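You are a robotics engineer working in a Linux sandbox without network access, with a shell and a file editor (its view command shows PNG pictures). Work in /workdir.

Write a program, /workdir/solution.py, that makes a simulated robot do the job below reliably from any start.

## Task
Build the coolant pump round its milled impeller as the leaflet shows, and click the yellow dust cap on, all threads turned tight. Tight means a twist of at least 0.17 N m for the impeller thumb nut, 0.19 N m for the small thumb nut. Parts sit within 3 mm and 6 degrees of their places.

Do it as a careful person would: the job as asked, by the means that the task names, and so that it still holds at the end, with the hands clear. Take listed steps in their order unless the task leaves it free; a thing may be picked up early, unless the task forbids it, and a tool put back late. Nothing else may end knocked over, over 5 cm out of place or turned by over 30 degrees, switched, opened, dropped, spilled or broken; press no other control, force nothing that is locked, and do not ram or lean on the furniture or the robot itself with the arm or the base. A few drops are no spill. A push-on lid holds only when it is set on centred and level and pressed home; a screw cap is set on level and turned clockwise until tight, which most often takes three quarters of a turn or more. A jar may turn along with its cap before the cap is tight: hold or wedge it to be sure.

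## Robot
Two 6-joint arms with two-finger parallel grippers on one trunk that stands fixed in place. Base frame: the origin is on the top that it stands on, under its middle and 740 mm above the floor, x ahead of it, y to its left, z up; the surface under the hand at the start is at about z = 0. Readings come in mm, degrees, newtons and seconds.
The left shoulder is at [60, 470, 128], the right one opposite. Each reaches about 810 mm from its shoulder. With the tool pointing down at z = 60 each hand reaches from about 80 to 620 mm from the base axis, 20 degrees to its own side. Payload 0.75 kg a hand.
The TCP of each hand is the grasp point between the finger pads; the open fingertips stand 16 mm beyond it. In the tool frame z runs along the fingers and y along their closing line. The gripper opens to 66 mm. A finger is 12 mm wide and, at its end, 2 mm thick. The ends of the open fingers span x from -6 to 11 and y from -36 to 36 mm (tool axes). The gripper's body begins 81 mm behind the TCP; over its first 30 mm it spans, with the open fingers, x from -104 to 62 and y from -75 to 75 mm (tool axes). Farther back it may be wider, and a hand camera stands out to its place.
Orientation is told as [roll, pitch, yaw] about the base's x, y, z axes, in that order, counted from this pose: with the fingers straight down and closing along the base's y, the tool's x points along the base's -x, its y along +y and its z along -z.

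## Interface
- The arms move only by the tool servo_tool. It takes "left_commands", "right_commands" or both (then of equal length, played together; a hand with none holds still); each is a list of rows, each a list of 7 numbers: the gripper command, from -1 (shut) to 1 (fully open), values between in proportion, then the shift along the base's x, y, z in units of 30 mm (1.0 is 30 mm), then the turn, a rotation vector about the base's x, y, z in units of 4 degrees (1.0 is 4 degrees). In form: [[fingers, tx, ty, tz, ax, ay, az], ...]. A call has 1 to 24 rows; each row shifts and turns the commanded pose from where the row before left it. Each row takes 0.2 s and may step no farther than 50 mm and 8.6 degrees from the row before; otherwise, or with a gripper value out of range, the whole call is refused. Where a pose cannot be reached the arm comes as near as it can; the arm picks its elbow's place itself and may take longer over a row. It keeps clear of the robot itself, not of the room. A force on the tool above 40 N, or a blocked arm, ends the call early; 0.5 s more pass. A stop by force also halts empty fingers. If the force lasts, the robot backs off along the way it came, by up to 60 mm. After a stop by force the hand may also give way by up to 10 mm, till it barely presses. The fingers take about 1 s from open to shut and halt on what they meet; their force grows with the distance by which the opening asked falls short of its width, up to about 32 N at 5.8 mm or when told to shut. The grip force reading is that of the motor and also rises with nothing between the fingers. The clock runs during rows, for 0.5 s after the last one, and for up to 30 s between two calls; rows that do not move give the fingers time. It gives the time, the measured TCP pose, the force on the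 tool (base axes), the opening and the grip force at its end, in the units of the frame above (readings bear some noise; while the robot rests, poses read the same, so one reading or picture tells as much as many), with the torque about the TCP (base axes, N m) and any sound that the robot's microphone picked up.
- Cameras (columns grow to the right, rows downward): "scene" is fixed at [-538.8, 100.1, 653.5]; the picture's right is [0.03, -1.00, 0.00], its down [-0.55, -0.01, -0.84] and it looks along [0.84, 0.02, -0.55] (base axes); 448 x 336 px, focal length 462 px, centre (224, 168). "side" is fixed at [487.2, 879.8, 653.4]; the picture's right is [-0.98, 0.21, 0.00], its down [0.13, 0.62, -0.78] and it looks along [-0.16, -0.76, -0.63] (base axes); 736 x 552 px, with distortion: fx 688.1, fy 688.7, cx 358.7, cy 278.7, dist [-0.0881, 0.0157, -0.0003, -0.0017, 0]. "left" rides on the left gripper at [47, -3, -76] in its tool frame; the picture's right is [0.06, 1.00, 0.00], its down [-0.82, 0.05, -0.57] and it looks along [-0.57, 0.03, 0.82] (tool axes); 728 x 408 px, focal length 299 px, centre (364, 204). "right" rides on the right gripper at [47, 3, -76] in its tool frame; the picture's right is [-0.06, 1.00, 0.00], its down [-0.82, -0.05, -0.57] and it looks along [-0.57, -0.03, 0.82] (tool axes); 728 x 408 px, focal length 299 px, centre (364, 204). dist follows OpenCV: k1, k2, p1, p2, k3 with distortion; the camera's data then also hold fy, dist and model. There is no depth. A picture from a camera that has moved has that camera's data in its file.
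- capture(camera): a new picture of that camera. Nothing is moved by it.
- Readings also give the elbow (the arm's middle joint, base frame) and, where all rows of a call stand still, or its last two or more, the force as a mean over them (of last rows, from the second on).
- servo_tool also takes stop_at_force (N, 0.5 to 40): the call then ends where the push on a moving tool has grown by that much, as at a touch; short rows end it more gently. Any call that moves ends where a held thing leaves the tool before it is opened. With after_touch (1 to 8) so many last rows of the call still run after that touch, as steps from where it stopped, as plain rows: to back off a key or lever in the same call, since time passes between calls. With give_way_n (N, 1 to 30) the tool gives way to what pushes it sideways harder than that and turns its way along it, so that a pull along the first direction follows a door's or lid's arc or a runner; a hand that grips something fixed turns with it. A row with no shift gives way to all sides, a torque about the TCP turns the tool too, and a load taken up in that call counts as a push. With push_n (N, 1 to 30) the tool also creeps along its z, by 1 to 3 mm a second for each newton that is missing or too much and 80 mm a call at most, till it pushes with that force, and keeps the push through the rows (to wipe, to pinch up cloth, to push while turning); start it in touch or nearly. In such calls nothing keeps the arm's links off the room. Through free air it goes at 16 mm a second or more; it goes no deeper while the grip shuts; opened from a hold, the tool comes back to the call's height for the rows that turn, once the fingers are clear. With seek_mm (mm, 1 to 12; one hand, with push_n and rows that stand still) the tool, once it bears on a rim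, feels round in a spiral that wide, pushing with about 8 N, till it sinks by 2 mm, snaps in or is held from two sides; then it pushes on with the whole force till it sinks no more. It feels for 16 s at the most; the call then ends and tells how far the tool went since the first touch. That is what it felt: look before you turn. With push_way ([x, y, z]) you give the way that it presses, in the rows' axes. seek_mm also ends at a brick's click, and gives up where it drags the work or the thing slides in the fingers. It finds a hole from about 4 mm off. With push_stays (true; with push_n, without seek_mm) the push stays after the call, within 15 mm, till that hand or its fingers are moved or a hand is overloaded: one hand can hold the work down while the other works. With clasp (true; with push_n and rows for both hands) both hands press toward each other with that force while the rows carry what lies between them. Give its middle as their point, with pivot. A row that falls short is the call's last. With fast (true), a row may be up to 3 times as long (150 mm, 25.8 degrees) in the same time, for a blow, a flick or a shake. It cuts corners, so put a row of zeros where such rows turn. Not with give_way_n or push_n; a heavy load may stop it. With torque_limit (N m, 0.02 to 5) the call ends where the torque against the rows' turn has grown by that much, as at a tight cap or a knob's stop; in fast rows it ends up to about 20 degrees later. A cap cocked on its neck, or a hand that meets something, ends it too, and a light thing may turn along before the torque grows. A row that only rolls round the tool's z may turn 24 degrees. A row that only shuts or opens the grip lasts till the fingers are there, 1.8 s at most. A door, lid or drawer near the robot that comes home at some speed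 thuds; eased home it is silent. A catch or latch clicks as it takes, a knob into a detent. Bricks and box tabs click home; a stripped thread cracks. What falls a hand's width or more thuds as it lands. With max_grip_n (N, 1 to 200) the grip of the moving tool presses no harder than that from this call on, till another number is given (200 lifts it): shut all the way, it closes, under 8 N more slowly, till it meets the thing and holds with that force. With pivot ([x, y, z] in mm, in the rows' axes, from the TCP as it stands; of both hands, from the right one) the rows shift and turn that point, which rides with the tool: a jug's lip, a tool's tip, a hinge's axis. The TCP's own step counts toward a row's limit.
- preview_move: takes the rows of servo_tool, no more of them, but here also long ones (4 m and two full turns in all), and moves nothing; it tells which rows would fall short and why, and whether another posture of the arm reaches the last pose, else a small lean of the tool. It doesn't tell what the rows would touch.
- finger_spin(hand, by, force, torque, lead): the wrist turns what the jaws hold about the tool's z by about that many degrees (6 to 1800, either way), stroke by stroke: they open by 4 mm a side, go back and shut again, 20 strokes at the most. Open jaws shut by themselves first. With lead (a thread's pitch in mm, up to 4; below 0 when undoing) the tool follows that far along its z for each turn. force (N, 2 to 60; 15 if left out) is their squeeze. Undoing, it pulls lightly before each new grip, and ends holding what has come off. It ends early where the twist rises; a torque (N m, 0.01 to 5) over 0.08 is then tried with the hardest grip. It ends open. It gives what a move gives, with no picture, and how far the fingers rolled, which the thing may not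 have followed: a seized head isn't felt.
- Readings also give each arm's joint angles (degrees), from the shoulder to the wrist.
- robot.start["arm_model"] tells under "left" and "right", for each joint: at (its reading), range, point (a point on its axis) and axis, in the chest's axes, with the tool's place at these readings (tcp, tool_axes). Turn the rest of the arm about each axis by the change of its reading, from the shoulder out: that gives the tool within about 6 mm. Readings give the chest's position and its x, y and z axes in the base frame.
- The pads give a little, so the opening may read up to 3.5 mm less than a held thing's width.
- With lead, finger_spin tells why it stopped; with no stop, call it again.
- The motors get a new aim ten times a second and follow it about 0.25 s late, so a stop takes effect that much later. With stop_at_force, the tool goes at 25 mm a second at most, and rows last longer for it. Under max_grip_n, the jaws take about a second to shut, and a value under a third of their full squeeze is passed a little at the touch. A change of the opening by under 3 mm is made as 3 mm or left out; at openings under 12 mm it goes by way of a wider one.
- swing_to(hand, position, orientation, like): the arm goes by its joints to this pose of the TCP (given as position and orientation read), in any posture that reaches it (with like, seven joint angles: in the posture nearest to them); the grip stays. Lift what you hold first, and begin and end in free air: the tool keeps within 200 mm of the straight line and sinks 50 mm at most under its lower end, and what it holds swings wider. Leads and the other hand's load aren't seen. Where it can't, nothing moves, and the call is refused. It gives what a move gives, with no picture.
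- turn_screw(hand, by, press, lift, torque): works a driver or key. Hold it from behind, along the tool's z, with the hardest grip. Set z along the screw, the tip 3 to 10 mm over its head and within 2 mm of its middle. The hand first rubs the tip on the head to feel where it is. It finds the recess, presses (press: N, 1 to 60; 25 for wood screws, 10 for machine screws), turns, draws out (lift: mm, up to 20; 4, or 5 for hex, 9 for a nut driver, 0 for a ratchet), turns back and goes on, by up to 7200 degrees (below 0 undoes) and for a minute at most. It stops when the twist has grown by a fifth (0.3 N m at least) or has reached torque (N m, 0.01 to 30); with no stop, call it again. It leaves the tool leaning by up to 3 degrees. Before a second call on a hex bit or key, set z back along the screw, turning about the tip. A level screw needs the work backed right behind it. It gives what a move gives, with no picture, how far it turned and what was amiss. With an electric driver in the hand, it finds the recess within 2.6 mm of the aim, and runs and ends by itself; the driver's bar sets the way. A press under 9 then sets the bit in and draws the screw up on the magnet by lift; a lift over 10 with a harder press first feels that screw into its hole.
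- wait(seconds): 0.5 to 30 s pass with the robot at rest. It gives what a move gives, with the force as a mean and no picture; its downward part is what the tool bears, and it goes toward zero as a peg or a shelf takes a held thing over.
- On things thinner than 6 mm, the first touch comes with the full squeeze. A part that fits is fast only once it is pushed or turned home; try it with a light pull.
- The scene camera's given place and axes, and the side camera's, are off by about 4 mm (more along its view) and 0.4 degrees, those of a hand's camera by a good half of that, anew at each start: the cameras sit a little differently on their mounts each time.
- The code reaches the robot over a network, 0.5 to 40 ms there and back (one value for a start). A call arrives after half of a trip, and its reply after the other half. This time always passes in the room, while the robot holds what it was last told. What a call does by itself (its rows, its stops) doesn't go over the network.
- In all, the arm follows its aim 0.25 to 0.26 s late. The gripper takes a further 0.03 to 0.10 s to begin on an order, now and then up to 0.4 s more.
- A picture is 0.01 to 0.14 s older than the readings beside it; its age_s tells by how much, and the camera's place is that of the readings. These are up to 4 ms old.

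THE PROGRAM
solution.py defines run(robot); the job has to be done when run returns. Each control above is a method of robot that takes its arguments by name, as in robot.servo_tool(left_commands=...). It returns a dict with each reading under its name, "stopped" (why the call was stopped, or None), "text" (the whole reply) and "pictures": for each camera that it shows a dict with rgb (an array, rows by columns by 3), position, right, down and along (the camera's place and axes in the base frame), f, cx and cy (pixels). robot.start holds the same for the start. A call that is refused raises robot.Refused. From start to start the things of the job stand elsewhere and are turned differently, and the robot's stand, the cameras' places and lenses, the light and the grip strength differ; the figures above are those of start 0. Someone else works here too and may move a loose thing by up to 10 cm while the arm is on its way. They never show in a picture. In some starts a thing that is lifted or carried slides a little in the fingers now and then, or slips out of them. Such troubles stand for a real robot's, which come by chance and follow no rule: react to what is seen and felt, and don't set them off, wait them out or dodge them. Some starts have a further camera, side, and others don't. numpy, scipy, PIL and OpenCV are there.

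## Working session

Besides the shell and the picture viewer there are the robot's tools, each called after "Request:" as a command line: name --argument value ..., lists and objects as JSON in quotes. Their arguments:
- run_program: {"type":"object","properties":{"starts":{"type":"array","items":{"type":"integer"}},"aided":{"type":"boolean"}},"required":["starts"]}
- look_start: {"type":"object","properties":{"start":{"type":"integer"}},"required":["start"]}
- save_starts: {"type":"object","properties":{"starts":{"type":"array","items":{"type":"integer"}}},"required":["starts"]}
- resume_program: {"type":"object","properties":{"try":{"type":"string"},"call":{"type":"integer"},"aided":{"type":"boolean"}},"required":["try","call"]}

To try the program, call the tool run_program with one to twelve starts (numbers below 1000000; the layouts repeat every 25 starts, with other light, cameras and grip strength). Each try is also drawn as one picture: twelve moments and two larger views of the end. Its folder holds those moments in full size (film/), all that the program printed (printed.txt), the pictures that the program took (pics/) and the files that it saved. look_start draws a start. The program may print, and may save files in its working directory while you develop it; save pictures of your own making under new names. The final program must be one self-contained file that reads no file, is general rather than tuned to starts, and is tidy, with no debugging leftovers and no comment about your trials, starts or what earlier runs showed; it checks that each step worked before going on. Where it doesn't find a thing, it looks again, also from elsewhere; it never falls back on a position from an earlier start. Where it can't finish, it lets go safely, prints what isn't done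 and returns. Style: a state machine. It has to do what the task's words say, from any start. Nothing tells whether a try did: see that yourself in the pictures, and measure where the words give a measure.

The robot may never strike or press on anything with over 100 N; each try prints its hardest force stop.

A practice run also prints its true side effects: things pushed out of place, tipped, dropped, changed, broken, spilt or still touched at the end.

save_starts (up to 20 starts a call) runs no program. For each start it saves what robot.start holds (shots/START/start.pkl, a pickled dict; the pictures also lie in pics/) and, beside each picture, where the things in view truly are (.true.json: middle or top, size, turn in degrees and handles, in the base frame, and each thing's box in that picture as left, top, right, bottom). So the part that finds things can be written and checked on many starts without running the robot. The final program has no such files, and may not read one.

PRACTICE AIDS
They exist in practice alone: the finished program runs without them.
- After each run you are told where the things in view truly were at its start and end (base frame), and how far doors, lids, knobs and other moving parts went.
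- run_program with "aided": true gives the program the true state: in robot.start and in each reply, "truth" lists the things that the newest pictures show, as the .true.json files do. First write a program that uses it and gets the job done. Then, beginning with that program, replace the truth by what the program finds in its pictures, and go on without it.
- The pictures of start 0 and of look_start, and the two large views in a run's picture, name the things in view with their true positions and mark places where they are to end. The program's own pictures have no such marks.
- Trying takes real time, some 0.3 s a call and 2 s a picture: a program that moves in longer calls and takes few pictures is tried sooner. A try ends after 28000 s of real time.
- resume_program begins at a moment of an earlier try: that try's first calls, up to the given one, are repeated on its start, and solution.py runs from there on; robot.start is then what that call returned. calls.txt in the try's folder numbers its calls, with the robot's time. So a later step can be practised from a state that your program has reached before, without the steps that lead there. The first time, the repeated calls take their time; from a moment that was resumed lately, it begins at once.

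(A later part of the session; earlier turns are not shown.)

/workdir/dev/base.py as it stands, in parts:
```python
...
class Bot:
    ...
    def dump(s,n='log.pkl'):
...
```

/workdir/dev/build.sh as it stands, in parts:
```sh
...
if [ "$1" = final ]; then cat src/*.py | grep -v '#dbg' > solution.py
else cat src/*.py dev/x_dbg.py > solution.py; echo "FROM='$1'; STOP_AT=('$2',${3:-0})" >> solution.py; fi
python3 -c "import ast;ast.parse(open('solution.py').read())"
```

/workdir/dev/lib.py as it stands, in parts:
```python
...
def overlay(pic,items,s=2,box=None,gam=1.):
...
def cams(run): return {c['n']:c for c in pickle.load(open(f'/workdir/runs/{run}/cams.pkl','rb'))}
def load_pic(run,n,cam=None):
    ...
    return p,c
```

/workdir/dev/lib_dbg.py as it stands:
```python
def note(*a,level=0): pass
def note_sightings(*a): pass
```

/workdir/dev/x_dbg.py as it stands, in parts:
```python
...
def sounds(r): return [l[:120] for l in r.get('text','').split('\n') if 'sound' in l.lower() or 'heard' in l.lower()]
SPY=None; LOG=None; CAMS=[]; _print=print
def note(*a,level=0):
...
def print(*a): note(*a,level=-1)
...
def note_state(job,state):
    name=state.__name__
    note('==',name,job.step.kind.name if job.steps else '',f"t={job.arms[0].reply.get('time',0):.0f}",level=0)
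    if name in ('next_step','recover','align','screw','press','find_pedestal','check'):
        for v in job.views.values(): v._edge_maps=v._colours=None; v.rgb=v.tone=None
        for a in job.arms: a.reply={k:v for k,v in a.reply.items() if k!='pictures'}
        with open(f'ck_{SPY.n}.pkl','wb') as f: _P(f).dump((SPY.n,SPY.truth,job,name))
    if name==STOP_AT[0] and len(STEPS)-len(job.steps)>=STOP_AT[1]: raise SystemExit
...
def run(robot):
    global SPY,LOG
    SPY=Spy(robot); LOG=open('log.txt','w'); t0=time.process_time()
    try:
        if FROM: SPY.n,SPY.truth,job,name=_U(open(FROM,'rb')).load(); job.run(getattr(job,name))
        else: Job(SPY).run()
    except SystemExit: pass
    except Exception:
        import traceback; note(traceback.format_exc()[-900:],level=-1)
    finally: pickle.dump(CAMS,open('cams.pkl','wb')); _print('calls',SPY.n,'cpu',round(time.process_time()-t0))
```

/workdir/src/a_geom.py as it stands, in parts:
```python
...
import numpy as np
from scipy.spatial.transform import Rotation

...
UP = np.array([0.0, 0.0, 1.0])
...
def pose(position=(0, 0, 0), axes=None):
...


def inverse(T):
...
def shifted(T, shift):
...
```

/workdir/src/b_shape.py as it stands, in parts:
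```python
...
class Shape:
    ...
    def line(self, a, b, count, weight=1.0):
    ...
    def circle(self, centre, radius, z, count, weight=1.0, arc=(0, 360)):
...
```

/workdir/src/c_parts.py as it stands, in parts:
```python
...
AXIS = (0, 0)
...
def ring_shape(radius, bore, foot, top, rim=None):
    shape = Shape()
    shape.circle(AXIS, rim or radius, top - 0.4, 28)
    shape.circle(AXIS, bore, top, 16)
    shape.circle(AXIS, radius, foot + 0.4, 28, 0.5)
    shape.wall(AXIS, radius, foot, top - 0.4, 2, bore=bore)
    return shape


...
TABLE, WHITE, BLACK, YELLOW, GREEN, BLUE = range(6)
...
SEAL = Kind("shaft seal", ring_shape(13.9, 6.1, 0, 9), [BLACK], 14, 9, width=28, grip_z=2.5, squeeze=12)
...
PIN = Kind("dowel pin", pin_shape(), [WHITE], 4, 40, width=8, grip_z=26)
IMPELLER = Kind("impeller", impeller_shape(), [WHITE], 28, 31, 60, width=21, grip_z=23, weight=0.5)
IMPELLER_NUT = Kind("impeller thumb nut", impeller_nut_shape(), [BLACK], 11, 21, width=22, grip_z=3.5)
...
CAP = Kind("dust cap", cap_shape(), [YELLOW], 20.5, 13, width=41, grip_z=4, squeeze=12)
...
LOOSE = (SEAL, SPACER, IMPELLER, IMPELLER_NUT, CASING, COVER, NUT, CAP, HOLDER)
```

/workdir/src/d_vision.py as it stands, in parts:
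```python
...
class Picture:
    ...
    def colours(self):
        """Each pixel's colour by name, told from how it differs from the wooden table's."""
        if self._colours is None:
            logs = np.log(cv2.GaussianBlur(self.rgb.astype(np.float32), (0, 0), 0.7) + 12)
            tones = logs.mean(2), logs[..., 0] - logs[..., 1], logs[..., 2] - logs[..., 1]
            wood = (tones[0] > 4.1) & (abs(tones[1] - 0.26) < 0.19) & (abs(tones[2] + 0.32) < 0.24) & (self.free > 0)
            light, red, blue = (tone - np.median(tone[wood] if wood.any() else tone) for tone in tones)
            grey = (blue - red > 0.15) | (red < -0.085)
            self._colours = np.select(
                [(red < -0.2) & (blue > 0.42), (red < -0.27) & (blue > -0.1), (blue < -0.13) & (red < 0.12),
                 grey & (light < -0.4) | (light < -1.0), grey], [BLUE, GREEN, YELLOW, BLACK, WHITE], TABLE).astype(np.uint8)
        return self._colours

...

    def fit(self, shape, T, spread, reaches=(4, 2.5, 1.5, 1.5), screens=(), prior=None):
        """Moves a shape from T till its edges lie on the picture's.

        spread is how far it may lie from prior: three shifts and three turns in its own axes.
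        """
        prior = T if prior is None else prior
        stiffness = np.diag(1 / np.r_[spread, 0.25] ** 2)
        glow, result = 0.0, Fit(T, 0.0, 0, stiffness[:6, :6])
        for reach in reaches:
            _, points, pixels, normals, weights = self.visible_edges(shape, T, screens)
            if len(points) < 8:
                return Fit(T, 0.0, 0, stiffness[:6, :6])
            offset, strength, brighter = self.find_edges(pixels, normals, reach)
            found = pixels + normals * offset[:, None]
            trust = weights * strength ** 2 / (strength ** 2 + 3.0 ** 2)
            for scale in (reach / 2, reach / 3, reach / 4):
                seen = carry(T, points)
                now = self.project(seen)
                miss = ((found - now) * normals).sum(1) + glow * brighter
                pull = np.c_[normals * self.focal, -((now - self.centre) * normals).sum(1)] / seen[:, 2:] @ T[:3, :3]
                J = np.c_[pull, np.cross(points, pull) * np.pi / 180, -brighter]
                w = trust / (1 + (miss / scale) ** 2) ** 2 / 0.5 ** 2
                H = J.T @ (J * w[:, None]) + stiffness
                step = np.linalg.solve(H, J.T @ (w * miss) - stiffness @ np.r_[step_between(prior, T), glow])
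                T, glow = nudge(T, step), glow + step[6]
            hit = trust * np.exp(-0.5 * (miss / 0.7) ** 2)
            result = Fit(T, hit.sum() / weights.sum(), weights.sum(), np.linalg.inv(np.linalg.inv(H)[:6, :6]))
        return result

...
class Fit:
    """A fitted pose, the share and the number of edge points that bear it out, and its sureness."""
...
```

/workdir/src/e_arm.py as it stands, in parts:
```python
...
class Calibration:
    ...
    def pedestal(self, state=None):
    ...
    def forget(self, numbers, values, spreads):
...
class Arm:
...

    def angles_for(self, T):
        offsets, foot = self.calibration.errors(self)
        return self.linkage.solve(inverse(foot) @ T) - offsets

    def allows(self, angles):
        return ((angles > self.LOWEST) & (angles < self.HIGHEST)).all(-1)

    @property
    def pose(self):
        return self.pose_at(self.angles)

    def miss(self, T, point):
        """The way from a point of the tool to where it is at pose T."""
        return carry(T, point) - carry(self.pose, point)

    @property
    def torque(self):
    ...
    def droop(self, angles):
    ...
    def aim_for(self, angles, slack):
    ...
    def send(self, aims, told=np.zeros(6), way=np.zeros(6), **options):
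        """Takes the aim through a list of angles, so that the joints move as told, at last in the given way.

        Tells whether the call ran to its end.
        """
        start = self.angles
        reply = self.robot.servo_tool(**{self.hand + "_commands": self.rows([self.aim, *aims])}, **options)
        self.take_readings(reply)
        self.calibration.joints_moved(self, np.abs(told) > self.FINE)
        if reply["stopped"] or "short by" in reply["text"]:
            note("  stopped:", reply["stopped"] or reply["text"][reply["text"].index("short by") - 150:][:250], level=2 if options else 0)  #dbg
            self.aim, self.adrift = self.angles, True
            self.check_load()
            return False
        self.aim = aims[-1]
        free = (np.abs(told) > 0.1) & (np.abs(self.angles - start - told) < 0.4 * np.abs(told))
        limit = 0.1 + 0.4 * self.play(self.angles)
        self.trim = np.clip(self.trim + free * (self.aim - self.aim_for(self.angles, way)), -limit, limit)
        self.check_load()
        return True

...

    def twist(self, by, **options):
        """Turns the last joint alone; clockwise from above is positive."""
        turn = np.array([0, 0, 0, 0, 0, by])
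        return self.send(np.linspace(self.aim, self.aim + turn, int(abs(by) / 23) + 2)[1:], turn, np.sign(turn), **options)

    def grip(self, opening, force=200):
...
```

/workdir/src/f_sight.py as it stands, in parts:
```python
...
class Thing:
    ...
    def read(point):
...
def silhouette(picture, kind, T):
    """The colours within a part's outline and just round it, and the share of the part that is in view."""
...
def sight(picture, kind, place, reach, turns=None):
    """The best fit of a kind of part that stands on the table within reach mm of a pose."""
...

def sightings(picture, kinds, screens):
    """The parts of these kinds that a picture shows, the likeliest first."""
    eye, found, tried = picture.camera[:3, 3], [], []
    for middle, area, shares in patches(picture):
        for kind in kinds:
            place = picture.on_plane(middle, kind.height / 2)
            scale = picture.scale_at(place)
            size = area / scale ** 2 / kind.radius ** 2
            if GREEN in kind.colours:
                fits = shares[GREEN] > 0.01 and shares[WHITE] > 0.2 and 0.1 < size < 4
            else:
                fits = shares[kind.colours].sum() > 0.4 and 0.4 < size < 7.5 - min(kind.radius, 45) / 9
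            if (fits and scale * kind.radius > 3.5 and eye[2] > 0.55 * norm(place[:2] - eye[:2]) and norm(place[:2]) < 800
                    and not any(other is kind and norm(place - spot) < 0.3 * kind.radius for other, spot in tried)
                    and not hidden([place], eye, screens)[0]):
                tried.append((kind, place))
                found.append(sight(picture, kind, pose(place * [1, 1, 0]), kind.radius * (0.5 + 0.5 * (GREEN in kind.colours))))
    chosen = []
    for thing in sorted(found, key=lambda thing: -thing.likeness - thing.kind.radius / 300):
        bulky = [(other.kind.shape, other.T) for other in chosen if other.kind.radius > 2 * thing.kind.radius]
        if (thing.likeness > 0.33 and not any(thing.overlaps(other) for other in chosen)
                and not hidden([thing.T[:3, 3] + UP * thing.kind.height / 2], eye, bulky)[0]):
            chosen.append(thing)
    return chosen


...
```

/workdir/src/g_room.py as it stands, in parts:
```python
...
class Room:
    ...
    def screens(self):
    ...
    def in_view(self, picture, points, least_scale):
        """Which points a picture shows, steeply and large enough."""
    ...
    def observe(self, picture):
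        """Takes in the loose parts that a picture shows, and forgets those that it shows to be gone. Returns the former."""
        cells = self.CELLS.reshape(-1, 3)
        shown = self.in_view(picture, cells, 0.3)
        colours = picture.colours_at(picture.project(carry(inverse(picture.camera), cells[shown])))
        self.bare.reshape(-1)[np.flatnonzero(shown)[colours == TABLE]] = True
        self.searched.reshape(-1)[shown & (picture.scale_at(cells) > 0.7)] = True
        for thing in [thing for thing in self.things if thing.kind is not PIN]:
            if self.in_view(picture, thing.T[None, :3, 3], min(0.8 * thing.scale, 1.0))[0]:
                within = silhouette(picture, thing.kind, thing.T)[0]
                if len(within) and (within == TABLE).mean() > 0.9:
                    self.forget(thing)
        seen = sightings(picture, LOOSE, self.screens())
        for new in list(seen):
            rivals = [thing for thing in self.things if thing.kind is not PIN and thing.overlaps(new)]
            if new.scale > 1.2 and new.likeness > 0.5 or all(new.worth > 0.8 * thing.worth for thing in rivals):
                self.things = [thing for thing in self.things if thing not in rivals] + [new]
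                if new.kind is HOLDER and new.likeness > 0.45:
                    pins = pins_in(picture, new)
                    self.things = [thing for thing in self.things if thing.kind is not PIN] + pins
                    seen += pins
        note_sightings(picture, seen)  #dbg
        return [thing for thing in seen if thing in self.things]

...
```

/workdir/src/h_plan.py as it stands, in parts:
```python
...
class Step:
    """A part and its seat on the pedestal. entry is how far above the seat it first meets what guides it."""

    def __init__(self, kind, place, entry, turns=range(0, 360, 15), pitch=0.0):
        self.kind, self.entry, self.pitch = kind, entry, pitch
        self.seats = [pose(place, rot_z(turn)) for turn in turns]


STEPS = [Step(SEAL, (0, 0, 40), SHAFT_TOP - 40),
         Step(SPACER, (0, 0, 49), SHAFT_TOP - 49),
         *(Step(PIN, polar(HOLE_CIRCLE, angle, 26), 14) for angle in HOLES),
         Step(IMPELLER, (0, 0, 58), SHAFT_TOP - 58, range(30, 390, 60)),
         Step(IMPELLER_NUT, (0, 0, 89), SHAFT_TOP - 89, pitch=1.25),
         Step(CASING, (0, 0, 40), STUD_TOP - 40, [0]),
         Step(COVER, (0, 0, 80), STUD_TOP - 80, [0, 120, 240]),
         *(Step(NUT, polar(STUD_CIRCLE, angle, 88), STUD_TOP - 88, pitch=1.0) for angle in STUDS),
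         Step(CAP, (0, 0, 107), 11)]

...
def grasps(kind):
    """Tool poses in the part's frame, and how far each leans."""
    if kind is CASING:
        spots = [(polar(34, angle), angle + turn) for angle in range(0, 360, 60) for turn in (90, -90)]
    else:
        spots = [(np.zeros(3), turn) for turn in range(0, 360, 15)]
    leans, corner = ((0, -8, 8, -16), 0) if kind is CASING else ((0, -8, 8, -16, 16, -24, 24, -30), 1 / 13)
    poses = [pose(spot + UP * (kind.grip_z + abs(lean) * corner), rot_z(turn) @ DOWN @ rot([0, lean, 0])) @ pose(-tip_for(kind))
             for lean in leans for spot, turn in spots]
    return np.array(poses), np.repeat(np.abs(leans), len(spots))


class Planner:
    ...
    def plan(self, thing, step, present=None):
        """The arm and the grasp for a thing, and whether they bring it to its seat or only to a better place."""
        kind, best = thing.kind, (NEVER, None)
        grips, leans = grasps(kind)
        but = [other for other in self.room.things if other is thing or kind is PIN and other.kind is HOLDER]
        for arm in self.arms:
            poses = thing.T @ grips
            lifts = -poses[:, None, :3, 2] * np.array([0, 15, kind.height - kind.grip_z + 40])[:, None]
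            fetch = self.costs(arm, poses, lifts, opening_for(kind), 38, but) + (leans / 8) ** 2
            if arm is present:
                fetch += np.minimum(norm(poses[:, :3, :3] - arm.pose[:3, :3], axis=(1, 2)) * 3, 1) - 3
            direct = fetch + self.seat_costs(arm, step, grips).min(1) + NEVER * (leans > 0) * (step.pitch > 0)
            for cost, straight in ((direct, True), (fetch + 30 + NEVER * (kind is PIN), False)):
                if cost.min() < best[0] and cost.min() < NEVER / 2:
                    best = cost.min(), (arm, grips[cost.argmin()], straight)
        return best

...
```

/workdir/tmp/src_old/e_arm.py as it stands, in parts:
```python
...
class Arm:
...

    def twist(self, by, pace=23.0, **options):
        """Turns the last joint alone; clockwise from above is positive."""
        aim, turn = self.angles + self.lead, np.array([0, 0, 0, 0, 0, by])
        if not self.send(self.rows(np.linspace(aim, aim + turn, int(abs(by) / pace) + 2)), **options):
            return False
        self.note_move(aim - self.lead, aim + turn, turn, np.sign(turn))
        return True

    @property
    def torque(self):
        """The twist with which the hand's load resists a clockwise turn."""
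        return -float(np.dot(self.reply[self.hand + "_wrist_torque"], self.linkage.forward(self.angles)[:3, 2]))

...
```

```bash
cd /workdir; dev/lg 015_start6 2 | grep -E " off |== align|== back_off|lower" | awk '/== align/{n=0} /lower/{n++; if(n>2) next} {print}' | cut -c1-100; dev/lg 015_start6 2 | grep -E "load share|== pick" | cut -c1-80
```

```text
[37] == align shaft seal t=52
[43]   off 14 [ 0.2 -0.2 -0.4] [ 0.1 -0.1 -0.1]
[45]   off 9 [ 0.8 -0.4 -0.3] [ 0.2 -0.1 -0.2]
[47]   off 5 [ 0.6 -0.3 -1.6] [ 0.2  0.  -0.3]
[49]   off 2 [-0.3 -0.5 -1.1] [ 0.4 -0.  -0.3]
[50]   lower 3 [-0.2 -0.2 57.8] [2.5, -4.8, 6.1]
[51]   lower 3 [ 0.6 -0.3 55.8] [0.6, -4.3, 5.8]
[85] == align bronze spacer t=101
[90]   off 14 [ 0.5 -0.2  3.4] [-0.5 -0.3  0.1]
[92]   off 9 [ 0.1 -0.2  2.9] [-0.7 -0.3  0.1]
[94]   off 5 [-0.1 -0.1  1.3] [-1.1  0.2  0.1]
[96]   off 2 [ 0.1 -0.   1.5] [-1.3  0.1  0. ]
[97]   lower 3 [ 0.3  0.1 51.7] [4.4, -10.7, 3.8]
[98]   lower 3 [ 0.   0.1 49.8] [4.3, -9.0, 4.1]
[132] == align dowel pin t=132
[137]   off 14 [-1.  -0.4 -0.7] [-0.4  0.3  0. ]
[139]   off 9 [-0.  -0.4  1.8] [-0.2  0.  -0. ]
[141]   off 5 [ 0.6 -0.4  3.3] [-0.1 -0.3 -0.1]
[143]   off 2 [-0.8  1.  -1.2] [-0.1 -0.4 -0.1]
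[143] == back_off dowel pin t=132
[146] == align dowel pin t=132
[151]   off 14 [ 1.2 -0.1  3.7] [ 0.2 -0.1 -0.2]
[153]   off 9 [ 1.5 -0.2  1.9] [ 0.5 -0.2 -0.1]
[155]   off 5 [ 0.5  0.  -0.5] [ 0.5 -0.1 -0.2]
[157]   off 2 [-0.   0.1  0.2] [ 0.5 -0.1 -0.1]
[158]   lower 3 [-0.7  0.  13.6] [6.1, 12.6, 2.1]
[159]   lower 3 [-0.4  0.2 10.6] [7.0, 14.3, 2.8]
[187] == align dowel pin t=132
[192]   off 14 [0.1 2.3 3.6] [-0.3 -0.2 -0.3]
[194]   off 9 [2.1 1.4 5. ] [ 0.3 -0.3 -0.4]
[196]   off 5 [ 0.2 -0.5 -0.2] [ 0.1 -0.2 -0.4]
[198]   off 2 [-0.4  1.2 -0.5] [ 0.2 -0.2 -0.3]
[198] == back_off dowel pin t=132
[199] == align dowel pin t=132
[204]   off 14 [-0.5 -0.  -0.5] [-0.2  0.2 -0.6]
[206]   off 9 [ 0.3 -0.1  1.2] [-0.   0.2 -0.6]
[208]   off 5 [-0.3 -0.2 -1. ] [-0.1  0.4 -0.6]
[210]   off 2 [ 0.2 -0.1  0.9] [ 0.1  0.4 -0.7]
[211]   lower 3 [-0.2 -0.2 13.7] [0.8, 2.1, 4.8]
[212]   lower 3 [-0.  -0.2 11.3] [0.7, 2.2, 5.4]
[237] == align impeller t=242
[242]   off 14 [-0.6 -0.8  0.2] [-0.5 -0.1 -0.2]
[244]   off 9 [-0.6 -0.5  1.1] [-0.5 -0.2 -0.3]
[246]   off 5 [ 0.1 -0.1  2.3] [-0.6 -0.1 -0.1]
[248]   off 2 [-0.1  0.4  0.2] [-0.6 -0.1 -0.2]
[249]   lower 3 [ 0.6 -1.2 41.9] [6.9, -14.9, 3.5]
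[250]   lower 3 [-0.3 -1.  37.8] [5.9, -16.5, 3.8]
[257] == back_off impeller t=261
[258] == align impeller t=264
[263]   off 14 [-0.7 -1.1 -3.9] [ 0.3  0.4 -0.2]
[265]   off 9 [-0.3 -0.1  0.8] [ 0.2  0.4 -0.1]
[267]   off 5 [ 0.5 -0.   1.2] [-0.2  0.5  0.4]
[269]   off 2 [ 0.1  0.  -1. ] [-0.1  0.5  0.4]
[270]   lower 3 [ 0.3  0.1 39.4] [0.7, -3.8, 4.6]
[271]   lower 3 [ 0.5  0.  38.1] [0.8, -3.3, 4.9]
[276] == back_off impeller t=278
[277] == align impeller t=280
[282]   off 14 [-1.2 -0.7 -2.2] [-0.   0.   0.1]
[284]   off 9 [0.2 0.8 2.7] [-0.2 -0.1  0. ]
[286]   off 5 [-0.9 -0.2 -0.9] [0.7 0.3 6.3]
[288]   off 2 [-0.3 -0.6  1.9] [0.6 0.2 6.2]
[289]   lower 3 [ 1.1 -0.8 44. ] [5.2, -12.6, 3.9]
[290]   lower 3 [-0.5 -0.7 39.4] [5.2, -15.4, 3.3]
[297] == back_off impeller t=296
[298] == align impeller t=299
[303]   off 14 [ 0.9 -0.3 -0.1] [-0.  -0.2 -0.1]
[305]   off 9 [-0.1 -0.4 -0.4] [ 0.2 -0.1 -0.2]
[307]   off 5 [-0.7 -0.3 -0.4] [ 0.2 -0.2  0.9]
[309]   off 2 [ 0.1 -0.4  1.4] [ 0.1 -0.2  0.9]
[310]   lower 3 [-0.8 -0.3 40.1] [1.6, -4.6, 4.4]
[311]   lower 3 [-0.4 -0.2 38.7] [1.3, -4.9, 4.8]
[340] == align impeller thumb nut t=336
[345]   off 14 [-1.  -2.9 -0.3] [-0.2 -0.3  0.1]
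[347]   off 9 [ 0.3 -2.9  3.5] [-0.6 -0.4  0. ]
[349]   off 5 [-0.6 -0.1  1.3] [-0.6 -0.2 -0. ]
[351]   off 2 [0.2 0.5 2.3] [-0.9 -0.3 -0.1]
[352]   lower 3 [-0.1 -1.9 10.8] [5.5, -11.0, 1.6]
[353]   lower 3 [-0.2 -2.3 10.3] [5.7, -14.5, 7.4]
[353] == back_off impeller thumb nut t=348
[354] == align impeller thumb nut t=350
[359]   off 14 [-0.7 -0.4 -1.4] [ 0.1  0.1 -0. ]
[361]   off 9 [0.  0.4 1.4] [ 0.1  0.1 -0. ]
[363]   off 5 [-0.7  0.2 -2.4] [ 0.2  0.3 -0.1]
[365]   off 2 [-0.9 -0.1 -1.4] [ 0.3  0.4 -0.1]
[366]   lower 3 [-0.1  0.1  9.1] [0.0, 1.5, 2.9]
[367]   lower 3 [-0.2  0.5  7.2] [2.5, -3.1, 10.8]
[449] == align casing t=486
[454]   off 14 [-0.   0.6  0.5] [0.  0.1 0.1]
[456]   off 9 [0.4 0.5 1.7] [-0.   0.   0.2]
[458]   off 5 [-0.2  0.5 -1. ] [ 0.1 -0.   0.1]
[460]   off 2 [-0.1  0.4  0.4] [ 0.  -0.1  0.1]
[461]   lower 3 [-0.3  0.4 60.3] [3.1, -4.2, 2.0]
[462]   lower 3 [-0.2 -0.8 57.4] [2.6, -3.0, 2.8]
[497] == align inlet cover t=518
[502]   off 14 [-0.6  0.3  0.9] [-0.2 -0.1  0. ]
[504]   off 9 [-0.3 -0.   2. ] [-0.  -0.1 -0.4]
[506]   off 5 [-0.6 -0.1  0.6] [-0.1 -0.2 -0.3]
[508]   off 2 [-1.3 -0.3 -0.4] [-0.2 -0.  -0.4]
[508] == back_off inlet cover t=518
[509] == align inlet cover t=518
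[514]   off 14 [-0.5  0.7 -3.6] [-0.1  0.1  0.2]
[516]   off 9 [-0.1 -0.1  0.9] [-0.1  0.1 -0. ]
[518]   off 5 [ 0.5 -0.3  1.2] [ 0.   0.1 -0.1]
[520]   off 2 [ 0.2 -0.3 -0.2] [-0.1  0.2 -0.1]
[521]   lower 3 [-0.3 -0.5 19.3] [0.8, 3.6, 3.9]
[522]   lower 3 [-0.1 -0.6 17.3] [1.9, 1.8, 3.9]
[576] == align small thumb nut t=592
[581]   off 14 [-0.  -1.   2.3] [-0.4 -0.1  0.3]
[583]   off 9 [-0.3  0.8  0.4] [-0.2 -0.2  0.4]
[585]   off 5 [-0.7 -0.5  0.7] [-0.2 -0.1  0.3]
[587]   off 2 [0.4 0.1 3.3] [ 0.1 -0.3  0.4]
[588]   lower 3 [ 0.9  0.3 16.1] [7.2, 12.7, 3.4]
[589]   lower 3 [-0.6 -0.2 11.8] [8.0, 14.1, 2.0]
[661] == align small thumb nut t=734
[666]   off 14 [-1.  -0.3  1. ] [ 0.3 -0.  -0.1]
[668]   off 9 [ 0.4 -0.2 -0.2] [ 0.3 -0.1 -0.1]
[670]   off 5 [ 0.2 -0.3 -0.7] [ 1.  -0.7 -0.2]
[672]   off 2 [-0.4 -0.3  0.5] [ 1.  -0.7 -0.1]
[673]   lower 3 [-0.1 -0.3 12.2] [0.4, -3.8, 4.8]
[674]   lower 3 [-0.5  0.1  9.1] [0.6, -0.8, 4.3]
[739] == align small thumb nut t=829
[744]   off 14 [ 0.3 -0.8  1.9] [-0.1  0.   0.4]
[746]   off 9 [0.1 0.7 1.4] [-0.1 -0.   0.5]
[748]   off 5 [-0.4 -0.4  0.5] [0.6 1.2 0.5]
[750]   off 2 [-0.4 -0.5  0.7] [0.7 1.1 0.5]
[751]   lower 3 [ 0.2  0.1 15.5] [3.9, 8.9, 2.2]
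[751] == back_off small thumb nut t=829
[752] == align small thumb nut t=829
[757]   off 14 [ 0.6 -0.4  1.2] [-0.  -0.  -0.1]
[759]   off 9 [-0.1  0.3  0.6] [-0.  -0.1  0.1]
[761]   off 5 [-0.4  0.3  0.9] [0.9 1.1 0.2]
[763]   off 2 [0.5 0.3 2.6] [1.1 1.  0.2]
[764]   lower 3 [ 0.2  0.4 14.7] [3.3, 12.3, 3.5]
[765]   lower 3 [ 0.  -0.4 12.3] [3.3, 10.3, 3.8]
[832] == align dust cap t=829
[838]   off 14 [-0.1  0.8  1.7] [ 0.3 -0.2  0.3]
[840]   off 9 [-1.1 -0.2 -0.9] [ 0.3 -0.4  0.5]
[842]   off 5 [-0.9 -0.3  1.9] [ 0.2 -0.6  0.5]
[844]   off 2 [ 0.1 -0.3  3.9] [ 0.5 -0.8  0.4]
[845]   lower 3 [ 0.3 -0.3 16.2] [6.6, 11.5, 4.0]
[846]   lower 3 [ 0.6  0.5 14.3] [5.3, 10.2, 3.2]
[25] == pick shaft seal t=41
[35]   load share 0.67 [ 0.1 -0.1 -0.6 -0.8 -0.2 -0. ] w 27.00
[37]   load share 0.56 [  0.3  -0.1   0.1  -6.2 -12.6   0. ] w 27.00
[40]   load share 0.54 [ 0.3 -0.2 -0.3 -0.9 -1.9 -0. ] w 27.00
[47]   load share 0.53 [ 0.   0.  -0.  -0.1 -0.1 -0. ] w 26.90
[73] == pick bronze spacer t=90
[83]   load share 0.83 [ 0.1 -0.1 -0.1 -0.9 -0.2 -0. ] w 19.60
[85]   load share 0.83 [ 0.1  0.1  0.   0.4 -0.7 -0. ] w 19.60
[87]   load share 0.71 [-0.1  0.1 -0.3  4.5  2.6 -0. ] w 19.60
[94]   load share 0.68 [-0.   0.1 -0.  -0.2  0.5 -0. ] w 19.60
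[120] == pick dowel pin t=132
[130]   load share 0.40 [ 0.3  0.2 -0.   0.2 -0.1 -0. ] w 6.70
[132]   load share 0.84 [ 0.3 -0.   0.2 -0.  -0.6  0. ] w 6.70
[134]   load share 0.87 [-0.  -0.2  0.2 -0.1 -0.3 -0. ] w 6.70
[141]   load share 0.95 [-0.1 -0.   0.1 -0.2  0.1  0. ] w 6.70
[148]   load share 0.88 [-0.2 -0.1  0.5 -0.2 -0.3 -0. ] w 6.70
[155]   load share 0.91 [-0.   0.   0.   0.1  0.   0. ] w 6.70
[175] == pick dowel pin t=132
[185]   load share 0.37 [-0.1 -0.1 -0.6 -0.2  0.6 -0. ] w 6.70
[187]   load share 0.88 [ 0.6  0.5 -0.   0.6 -0.8 -0. ] w 6.70
[189]   load share 0.78 [-0.1 -0.1  0.2 -0.  -0.1  0. ] w 6.70
[196]   load share 0.87 [-0.1  0.   0.1 -0.   0.1 -0. ] w 6.70
[201]   load share 0.78 [-0.1 -0.3  0.4 -0.2 -0.3 -0. ] w 6.70
[208]   load share 0.92 [-0.1  0.1  0.1  0.2  0.1  0. ] w 6.70
[225] == pick impeller t=231
[235]   load share 0.87 [-0.1  0.  -0.2 -0.1  0.2  0. ] w 20.20
[237]   load share 0.68 [ 0.  -0.   0.  -0.1 -0.1 -0.2] w 20.20
[239]   load share 0.72 [-0.1 -0.1 -0.1 -0.1  0.2  0. ] w 20.20
[246]   load share 0.71 [-0.1 -0.  -0.1  0.   0.2  0.2] w 20.20
[260]   load share 0.35 [ 0.3 -0.9 -2.3 -2.8 -1.9  0.4] w 18.20
[267]   load share 0.40 [ 0.1 -0.  -0.2 -0.3 -0.1  0.5] w 18.20
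[279]   load share 0.57 [-0.8  1.5 -2.3  4.3  2.9  2.5] w 18.10
[286]   load share 0.71 [-0.4  0.  -0.3  0.4  0.9  6.3] w 18.20
[300]   load share 0.77 [-0.5  0.9  0.   1.7  1.   3.6] w 18.20
[307]   load share 0.83 [ 0.  -0.  -0.1  0.  -0.1  1.1] w 18.20
[328] == pick impeller thumb nut t=325
[338]   load share 0.67 [ 0.   0.2  0.2 -0.2 -0.2  0. ] w 20.90
[340]   load share 0.72 [-0.  -0.1 -0.1 -0.2  0.1  0. ] w 20.90
[342]   load share 0.73 [-0.  -0.1  0.2 -0.5  0.1  0. ] w 20.90
[349]   load share 0.74 [-0.   0.  -0.1  0.2  0.  -0. ] w 20.90
[356]   load share 0.73 [ 0.1 -0.1 -0.1 -0.  -0.1 -0. ] w 20.90
[363]   load share 0.75 [-0.   0.  -0.   0.1 -0.  -0. ] w 20.90
[437] == pick casing t=474
[447]   load share 0.90 [-0.4  0.1  0.   0.6  0.2 -0. ] w 8.30
[449]   load share 0.88 [ 0.  -0.  -0.2  0.   0.  -0.1] w 8.30
[451]   load share 0.85 [-0.  -0.1 -0.1  0.  -0.1 -0.1] w 8.30
[458]   load share 0.85 [-0.1 -0.   0.  -0.   0.1  0. ] w 8.30
[485] == pick inlet cover t=518
[495]   load share 0.89 [ 0.2 -0.2  0.  -0.2  0.   0. ] w 33.50
[497]   load share 0.85 [ 0.  -0.   0.1 -0.  -0.1 -0. ] w 33.50
[499]   load share 0.87 [-0.  0.  0.  0. -0. -0.] w 33.50
[506]   load share 0.87 [ 0.  -0.  -0.  -0.   0.1 -0. ] w 33.50
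[511]   load share 0.87 [ 0.  -0.  -0.  -0.  -0.1  0. ] w 33.50
[518]   load share 0.87 [-0.  0. -0.  0.  0. -0.] w 33.50
[536] == pick small thumb nut t=566
[546]   load share 0.85 [ 0.1 -0.4 -0.3 -1.9 -0.2 -0. ] w 23.20
[548]   load share 0.80 [ 0.2  0.1 -0.3  2.2 -0.6 -0. ] w 23.20
[550]   load share 0.84 [-0.1 -0.4 -0.3 -1.7  0.4 -0. ] w 23.20
[564] == pick small thumb nut t=592
[574]   load share 0.87 [-0.   0.2 -0.1  1.1  0.1 -0. ] w 23.80
[576]   load share 0.85 [ 0.1  0.2 -0.1  0.4 -0.3 -0. ] w 23.80
[578]   load share 0.82 [ 0.1 -0.3 -0.2 -2.7 -0.3 -0. ] w 23.80
[585]   load share 0.81 [-0.   0.  -0.   0.1  0.2  0. ] w 23.80
[649] == pick small thumb nut t=724
[659]   load share 0.84 [ 0.1 -0.2 -0.3 -1.3 -0.9  0. ] w 23.90
[661]   load share 0.82 [ 0.3 -0.2 -1.   0.5  0.5 -0. ] w 23.90
[663]   load share 0.88 [-0.   0.2  0.5  0.4 -0.2 -0. ] w 23.90
[670]   load share 0.86 [-0.   0.1  0.2 -0.5 -0.7 -0. ] w 23.90
[727] == pick small thumb nut t=829
[737]   load share 0.85 [ 0.2  0.1  0.2  1.3 -0.1  0. ] w 23.20
[739]   load share 0.82 [ 0.2  0.1 -0.1  0.3 -0.6  0. ] w 23.20
[741]   load share 0.77 [-0.2 -0.1 -0.4 -2.3  0.5  0. ] w 23.20
[748]   load share 0.80 [-0.  -0.   0.3  1.3  0.1 -0. ] w 23.20
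[754]   load share 0.79 [ 0.  -0.2 -0.1 -1.8 -0.1 -0. ] w 23.20
[761]   load share 0.77 [-0.  -0.   0.3  1.3 -0.1 -0. ] w 23.20
[820] == pick dust cap t=829
[830]   load share 0.76 [-0.2  0.4 -0.4  1.6  0.2 -0. ] w 40.30
[832]   load share 0.86 [ 0.  -0.  -0.1 -1.3 -0.2  0. ] w 40.30
[835]   load share 0.63 [-0.3  0.2 -0.3  4.1  0.9  0. ] w 40.30
[842]   load share 0.68 [ 0.1  0.  -0.1  0.3  0.   0. ] w 40.30
```

```bash
cd /workdir; dev/lg 015_start6 3 | awk -F'[][]' '($2>=340 && $2<=353)' | cut -c1-220; cat > tmp/v1.py <<'E'
exec(open('/workdir/dev/lib.py').read())
ims=[]
C=cams('015_start6'); ns=list(C)
for n in (35,37,40,47):
    p,c=load_pic('015_start6',n); c2=C[ns[ns.index(n)+1]]
    h=c2['held'] if c2['held'] is not None else c['held']
    ims.append(overlay(p,[(SEAL.shape,inverse(c['mount'])@h)],3,(260,80,470,230),.6))
cv2.imwrite('/workdir/tmp/o.png',np.vstack([np.hstack(ims[:2]),np.hstack(ims[2:])]))
E
python3 tmp/v1.py
```

```text
[340]   load share 0.72 [-0.  -0.1 -0.1 -0.2  0.1  0. ] w 20.90
[340] == align impeller thumb nut t=336
[340]   route gap 15 ends [10.2 41. ]
[342]   load share 0.73 [-0.  -0.1  0.2 -0.5  0.1  0. ] w 20.90
[342]   pedestal True share 0.81 n 116 [-0.2 -0.4 -0.2 -0.3  0.3  0.1]
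[345]   off 14 [-1.  -2.9 -0.3] [-0.2 -0.3  0.1]
[347]   pedestal True share 0.79 n 94 [-0.4 -0.2 -0.1 -0.1  0.4  0. ]
[347]   off 9 [ 0.3 -2.9  3.5] [-0.6 -0.4  0. ]
[349]   load share 0.74 [-0.   0.  -0.1  0.2  0.  -0. ] w 20.90
[349]   pedestal True share 0.81 n 91 [-0.3 -0.1  0.1 -0.1  0.2  0.1]
[349]   off 5 [-0.6 -0.1  1.3] [-0.6 -0.2 -0. ]
[351]   pedestal True share 0.80 n 83 [-0.3 -0.1  0.3 -0.   0.3  0. ]
[351]   off 2 [0.2 0.5 2.3] [-0.9 -0.3 -0.1]
[351] == insert impeller thumb nut t=345
[352]   lower 3 [-0.1 -1.9 10.8] [5.5, -11.0, 1.6]
[353]   lower 3 [-0.2 -2.3 10.3] [5.7, -14.5, 7.4]
[353] == back_off impeller thumb nut t=348
```

View /workdir/tmp/o.png

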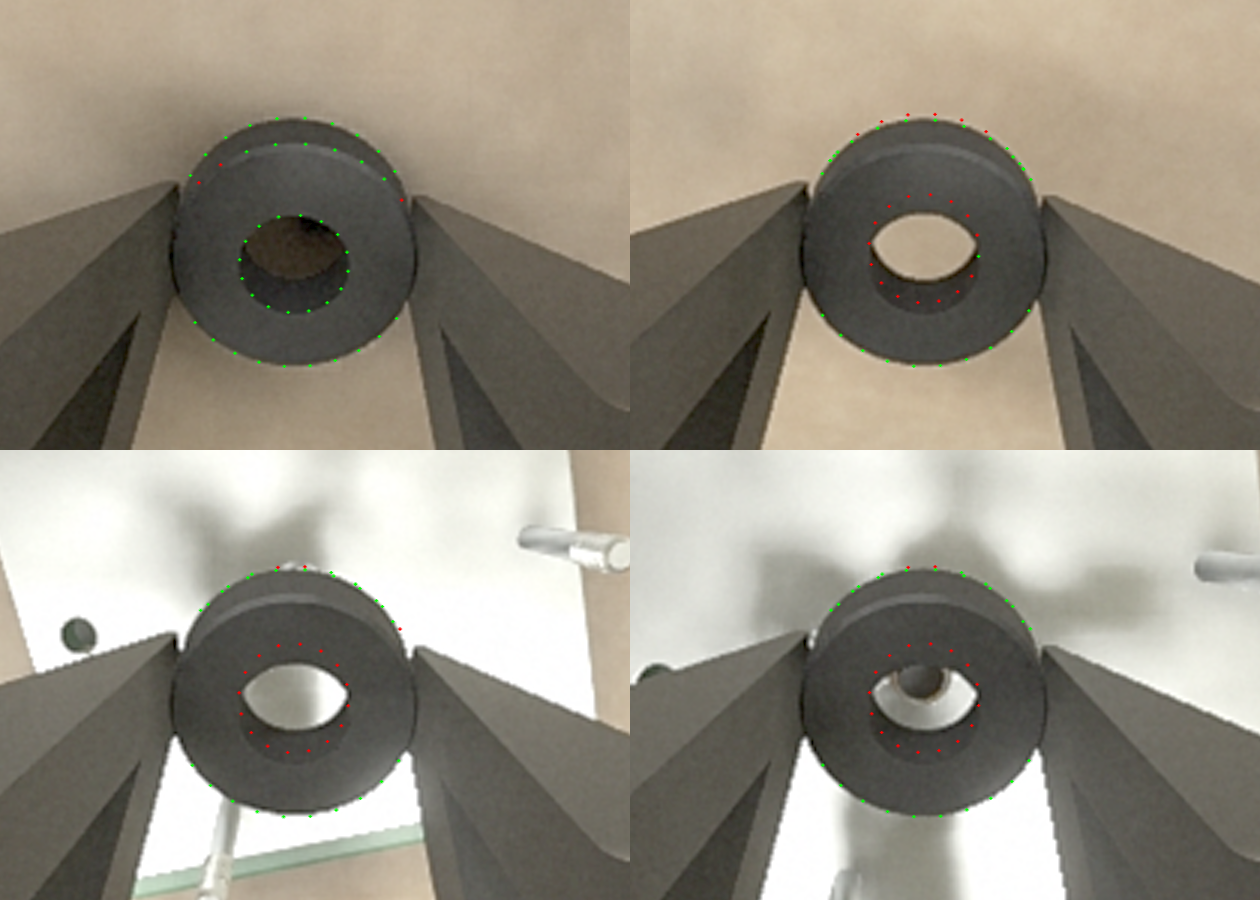

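```bash
cd /workdir; python3 - <<'E'
import re
def sub(f,a,b,n=1):
    s=open(f).read(); assert s.count(a)>=1,(f,a); assert n!=1 or s.count(a)==1,(f,a,s.count(a)); open(f,'w').write(s.replace(a,b))
# parts
sub('src/c_parts.py',"""    shape.circle(AXIS, bore, top, 16)
""","""    shape.circle(AXIS, bore, top, 16)
    shape.circle(AXIS, bore, foot, 16)
""")
sub('src/c_parts.py','60, width=21, grip_z=23','60, width=19.5, grip_z=23')
# vision
sub('src/d_vision.py',"[(red < -0.2) & (blue > 0.42), (red","[(red < -0.2) & (blue > 0.42) | (red < -0.3) & (blue > 0.2), (red")
sub('src/d_vision.py','''screens=(), prior=None):
        """Moves a shape from T till its edges lie on the picture's.

        spread is how far it may lie from prior: three shifts and three turns in its own axes.
        """
        prior = T if prior is None else prior
        stiffness = np.diag(1 / np.r_[spread, 0.25] ** 2)
        glow, result = 0.0, Fit(T, 0.0, 0, stiffness[:6, :6])
''','''screens=(), axes=np.eye(3)):
        """Moves a shape from T till its edges lie on the picture's.

        spread is how far it may lie from T: three shifts and three turns, in a frame where it has the given axes.
        """
        change = block_diag(axes, axes, 1)
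        stiffness = change.T @ np.diag(1 / np.r_[spread, 0.25] ** 2) @ change
        prior, glow, result = T, 0.0, Fit(T, 0.0, 0, stiffness[:6, :6])
''')
sub('src/a_geom.py',"from scipy.spatial","from scipy.linalg import block_diag\nfrom scipy.spatial")
# seeded sightings
sub('src/f_sight.py','''def sightings(picture, kinds, screens):
    """The parts of these kinds that a picture shows, the likeliest first."""
    eye, found, tried = picture.camera[:3, 3], [], []
''','''def sightings(picture, kinds, screens, expected=()):
    """The parts of these kinds that a picture shows, the likeliest first."""
    eye, tried = picture.camera[:3, 3], []
    found = [sight(picture, thing.kind, thing.T * [1, 1, 1, 1] - pose(UP * thing.T[2, 3]) + np.eye(4), 12) for thing in expected]
''')
sub('src/f_sight.py',"thing.T * [1, 1, 1, 1] - pose(UP * thing.T[2, 3]) + np.eye(4)","shifted(thing.T, -UP * thing.T[2, 3])")
sub('src/g_room.py','''        for thing in [thing for thing in self.things if thing.kind is not PIN]:
            if self.in_view(picture, thing.T[None, :3, 3], min(0.8 * thing.scale, 1.0))[0]:
                within = silhouette(picture, thing.kind, thing.T)[0]
                if len(within) and (within == TABLE).mean() > 0.9:
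                    self.forget(thing)
        seen = sightings(picture, LOOSE, self.screens())
''','''        expected = [thing for thing in self.things if thing.kind is not PIN
                    and self.in_view(picture, thing.T[None, :3, 3], min(0.8 * thing.scale, 1.0))[0]]
        for thing in expected:
            within = silhouette(picture, thing.kind, thing.T)[0]
            if len(within) and (within == TABLE).mean() > 0.9:
                self.forget(thing)
        seen = sightings(picture, LOOSE, self.screens(), expected)
''')
# plan
sub('src/h_plan.py','''    """A part and its seat on the pedestal. entry is how far above the seat it first meets what guides it."""

    def __init__(self, kind, place, entry, turns=range(0, 360, 15), pitch=0.0):
        self.kind, self.entry, self.pitch = kind, entry, pitch
''','''    """A part and its seat on the pedestal.

    entry is how far above the seat it first meets what guides it, and rest where it comes to lie by a push
    of that many newtons. A nut is turned down from there.
    """

    def __init__(self, kind, place, entry, turns=range(0, 360, 15), push=7, rest=0, pitch=0):
        self.kind, self.entry, self.push, self.rest, self.pitch = kind, entry, push, rest, pitch
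''')
sub('src/h_plan.py',"SHAFT_TOP - 40),","SHAFT_TOP - 40, push=13),")
sub('src/h_plan.py',"SHAFT_TOP - 89, pitch=1.25","SHAFT_TOP - 89, push=6, rest=7, pitch=1.25")
sub('src/h_plan.py',"STUD_TOP - 88, pitch=1.0","STUD_TOP - 88, push=6, rest=6, pitch=1")
sub('src/h_plan.py',"Step(CAP, (0, 0, 107), 11)","Step(CAP, (0, 0, 108), 10, push=18)")
sub('src/h_plan.py',"for turn in range(0, 360, 15)]\n    leans","for turn in range(0, 360, 60 if kind is IMPELLER else 15)]\n    leans")
sub('src/h_plan.py',"axis=(1, 2)) * 3, 1) - 3","axis=(1, 2)) * 8, 2.5) - 4")
# arm
sub('src/e_arm.py','''        self.aim = aims[-1]
        free =''','''        note("  joints", self.hand, *np.round([self.aim - start - self.droop(start), aims[-1] - self.angles - self.droop(self.angles), told, self.angles - start, self.trim, self.angles], 3).ravel().tolist(), *self.reply[self.hand + "_ft_force"], sep=4) if 0 else JOINTS.append((SPY.n, self.hand, self.aim, aims[-1], start, self.angles, told, self.trim, self.droop(self.angles), self.reply[self.hand + "_ft_force"], len(aims)))  #dbg
        self.aim = aims[-1]
        free =''')
s=open('src/e_arm.py').read()
s=re.sub(r'note\("  joints".*? if 0 else ','',s); open('src/e_arm.py','w').write(s)
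sub('src/e_arm.py','''    def twist(self, by, **options):
        """Turns the last joint alone; clockwise from above is positive."""
        turn = np.array([0, 0, 0, 0, 0, by])
        return self.send(np.linspace(self.aim, self.aim + turn, int(abs(by) / 23) + 2)[1:], turn, np.sign(turn), **options)
''','''    def twist(self, by, pace=23.0, **options):
        """Turns the last joint alone, by pace degrees a row; clockwise from above is positive."""
        calls = int(abs(by) / pace / 23) + 1
        turn = np.array([0, 0, 0, 0, 0, by / calls])
        return all(self.send(np.linspace(self.aim, self.aim + turn, int(abs(turn[5]) / pace) + 2)[1:], turn, np.sign(turn), **options)
                   for _ in range(calls))

    def seek(self, force):
        """Lets the robot feel round for the hole beneath the load, and push it in."""
        self.send([self.aim], push_n=force, seek_mm=3, push_way=[0, 0, -1])
        self.aim, self.adrift = self.aim_for(self.angles, 0), True
''')
sub('src/e_arm.py','''    @property
    def push(self):''','''    def heard(self, sound):
        return any(line.startswith("heard") and sound in line for line in self.reply["text"].splitlines())

    @property
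    def push(self):''')
sub('dev/x_dbg.py',"SPY=None; LOG=None;","JOINTS=[]; SPY=None; LOG=None;")
sub('dev/x_dbg.py',"pickle.dump(CAMS,open('cams.pkl','wb'));","pickle.dump(CAMS,open('cams.pkl','wb')); pickle.dump(JOINTS,open('joints.pkl','wb'));")
sub('dev/x_dbg.py',"""f"t={job.arms[0].reply.get('time',0):.0f}\"""","""f"t={SPY.last.get('time',0):.0f}\"""")
sub('dev/x_dbg.py',"'find_pedestal','check')","'find_pedestal','check','insert','pick','set_down')")
E
grep -n "prior=" -r src dev/*.py | head; cat dev/lib_dbg.py; python3 - <<'E'
import pickle
s=pickle.load(open('/workdir/shots/0/start.pkl','rb')) if __import__('os').path.exists('/workdir/shots/0/start.pkl') else None
print(s and [k for k in s])
E
```

```text
def note(*a,level=0): pass
def note_sightings(*a): pass
['stopped', 'text', 'time', 'left_position', 'left_orientation', 'left_ft_force', 'left_wrist_torque', 'left_width', 'left_grasp_force', 'left_joint angles', 'left_elbow', 'right_position', 'right_orientation', 'right_ft_force', 'right_wrist_torque', 'right_width', 'right_grasp_force', 'right_joint angles', 'right_elbow', 'chest position', 'chest axes', 'pictures', 'arm_model']
```

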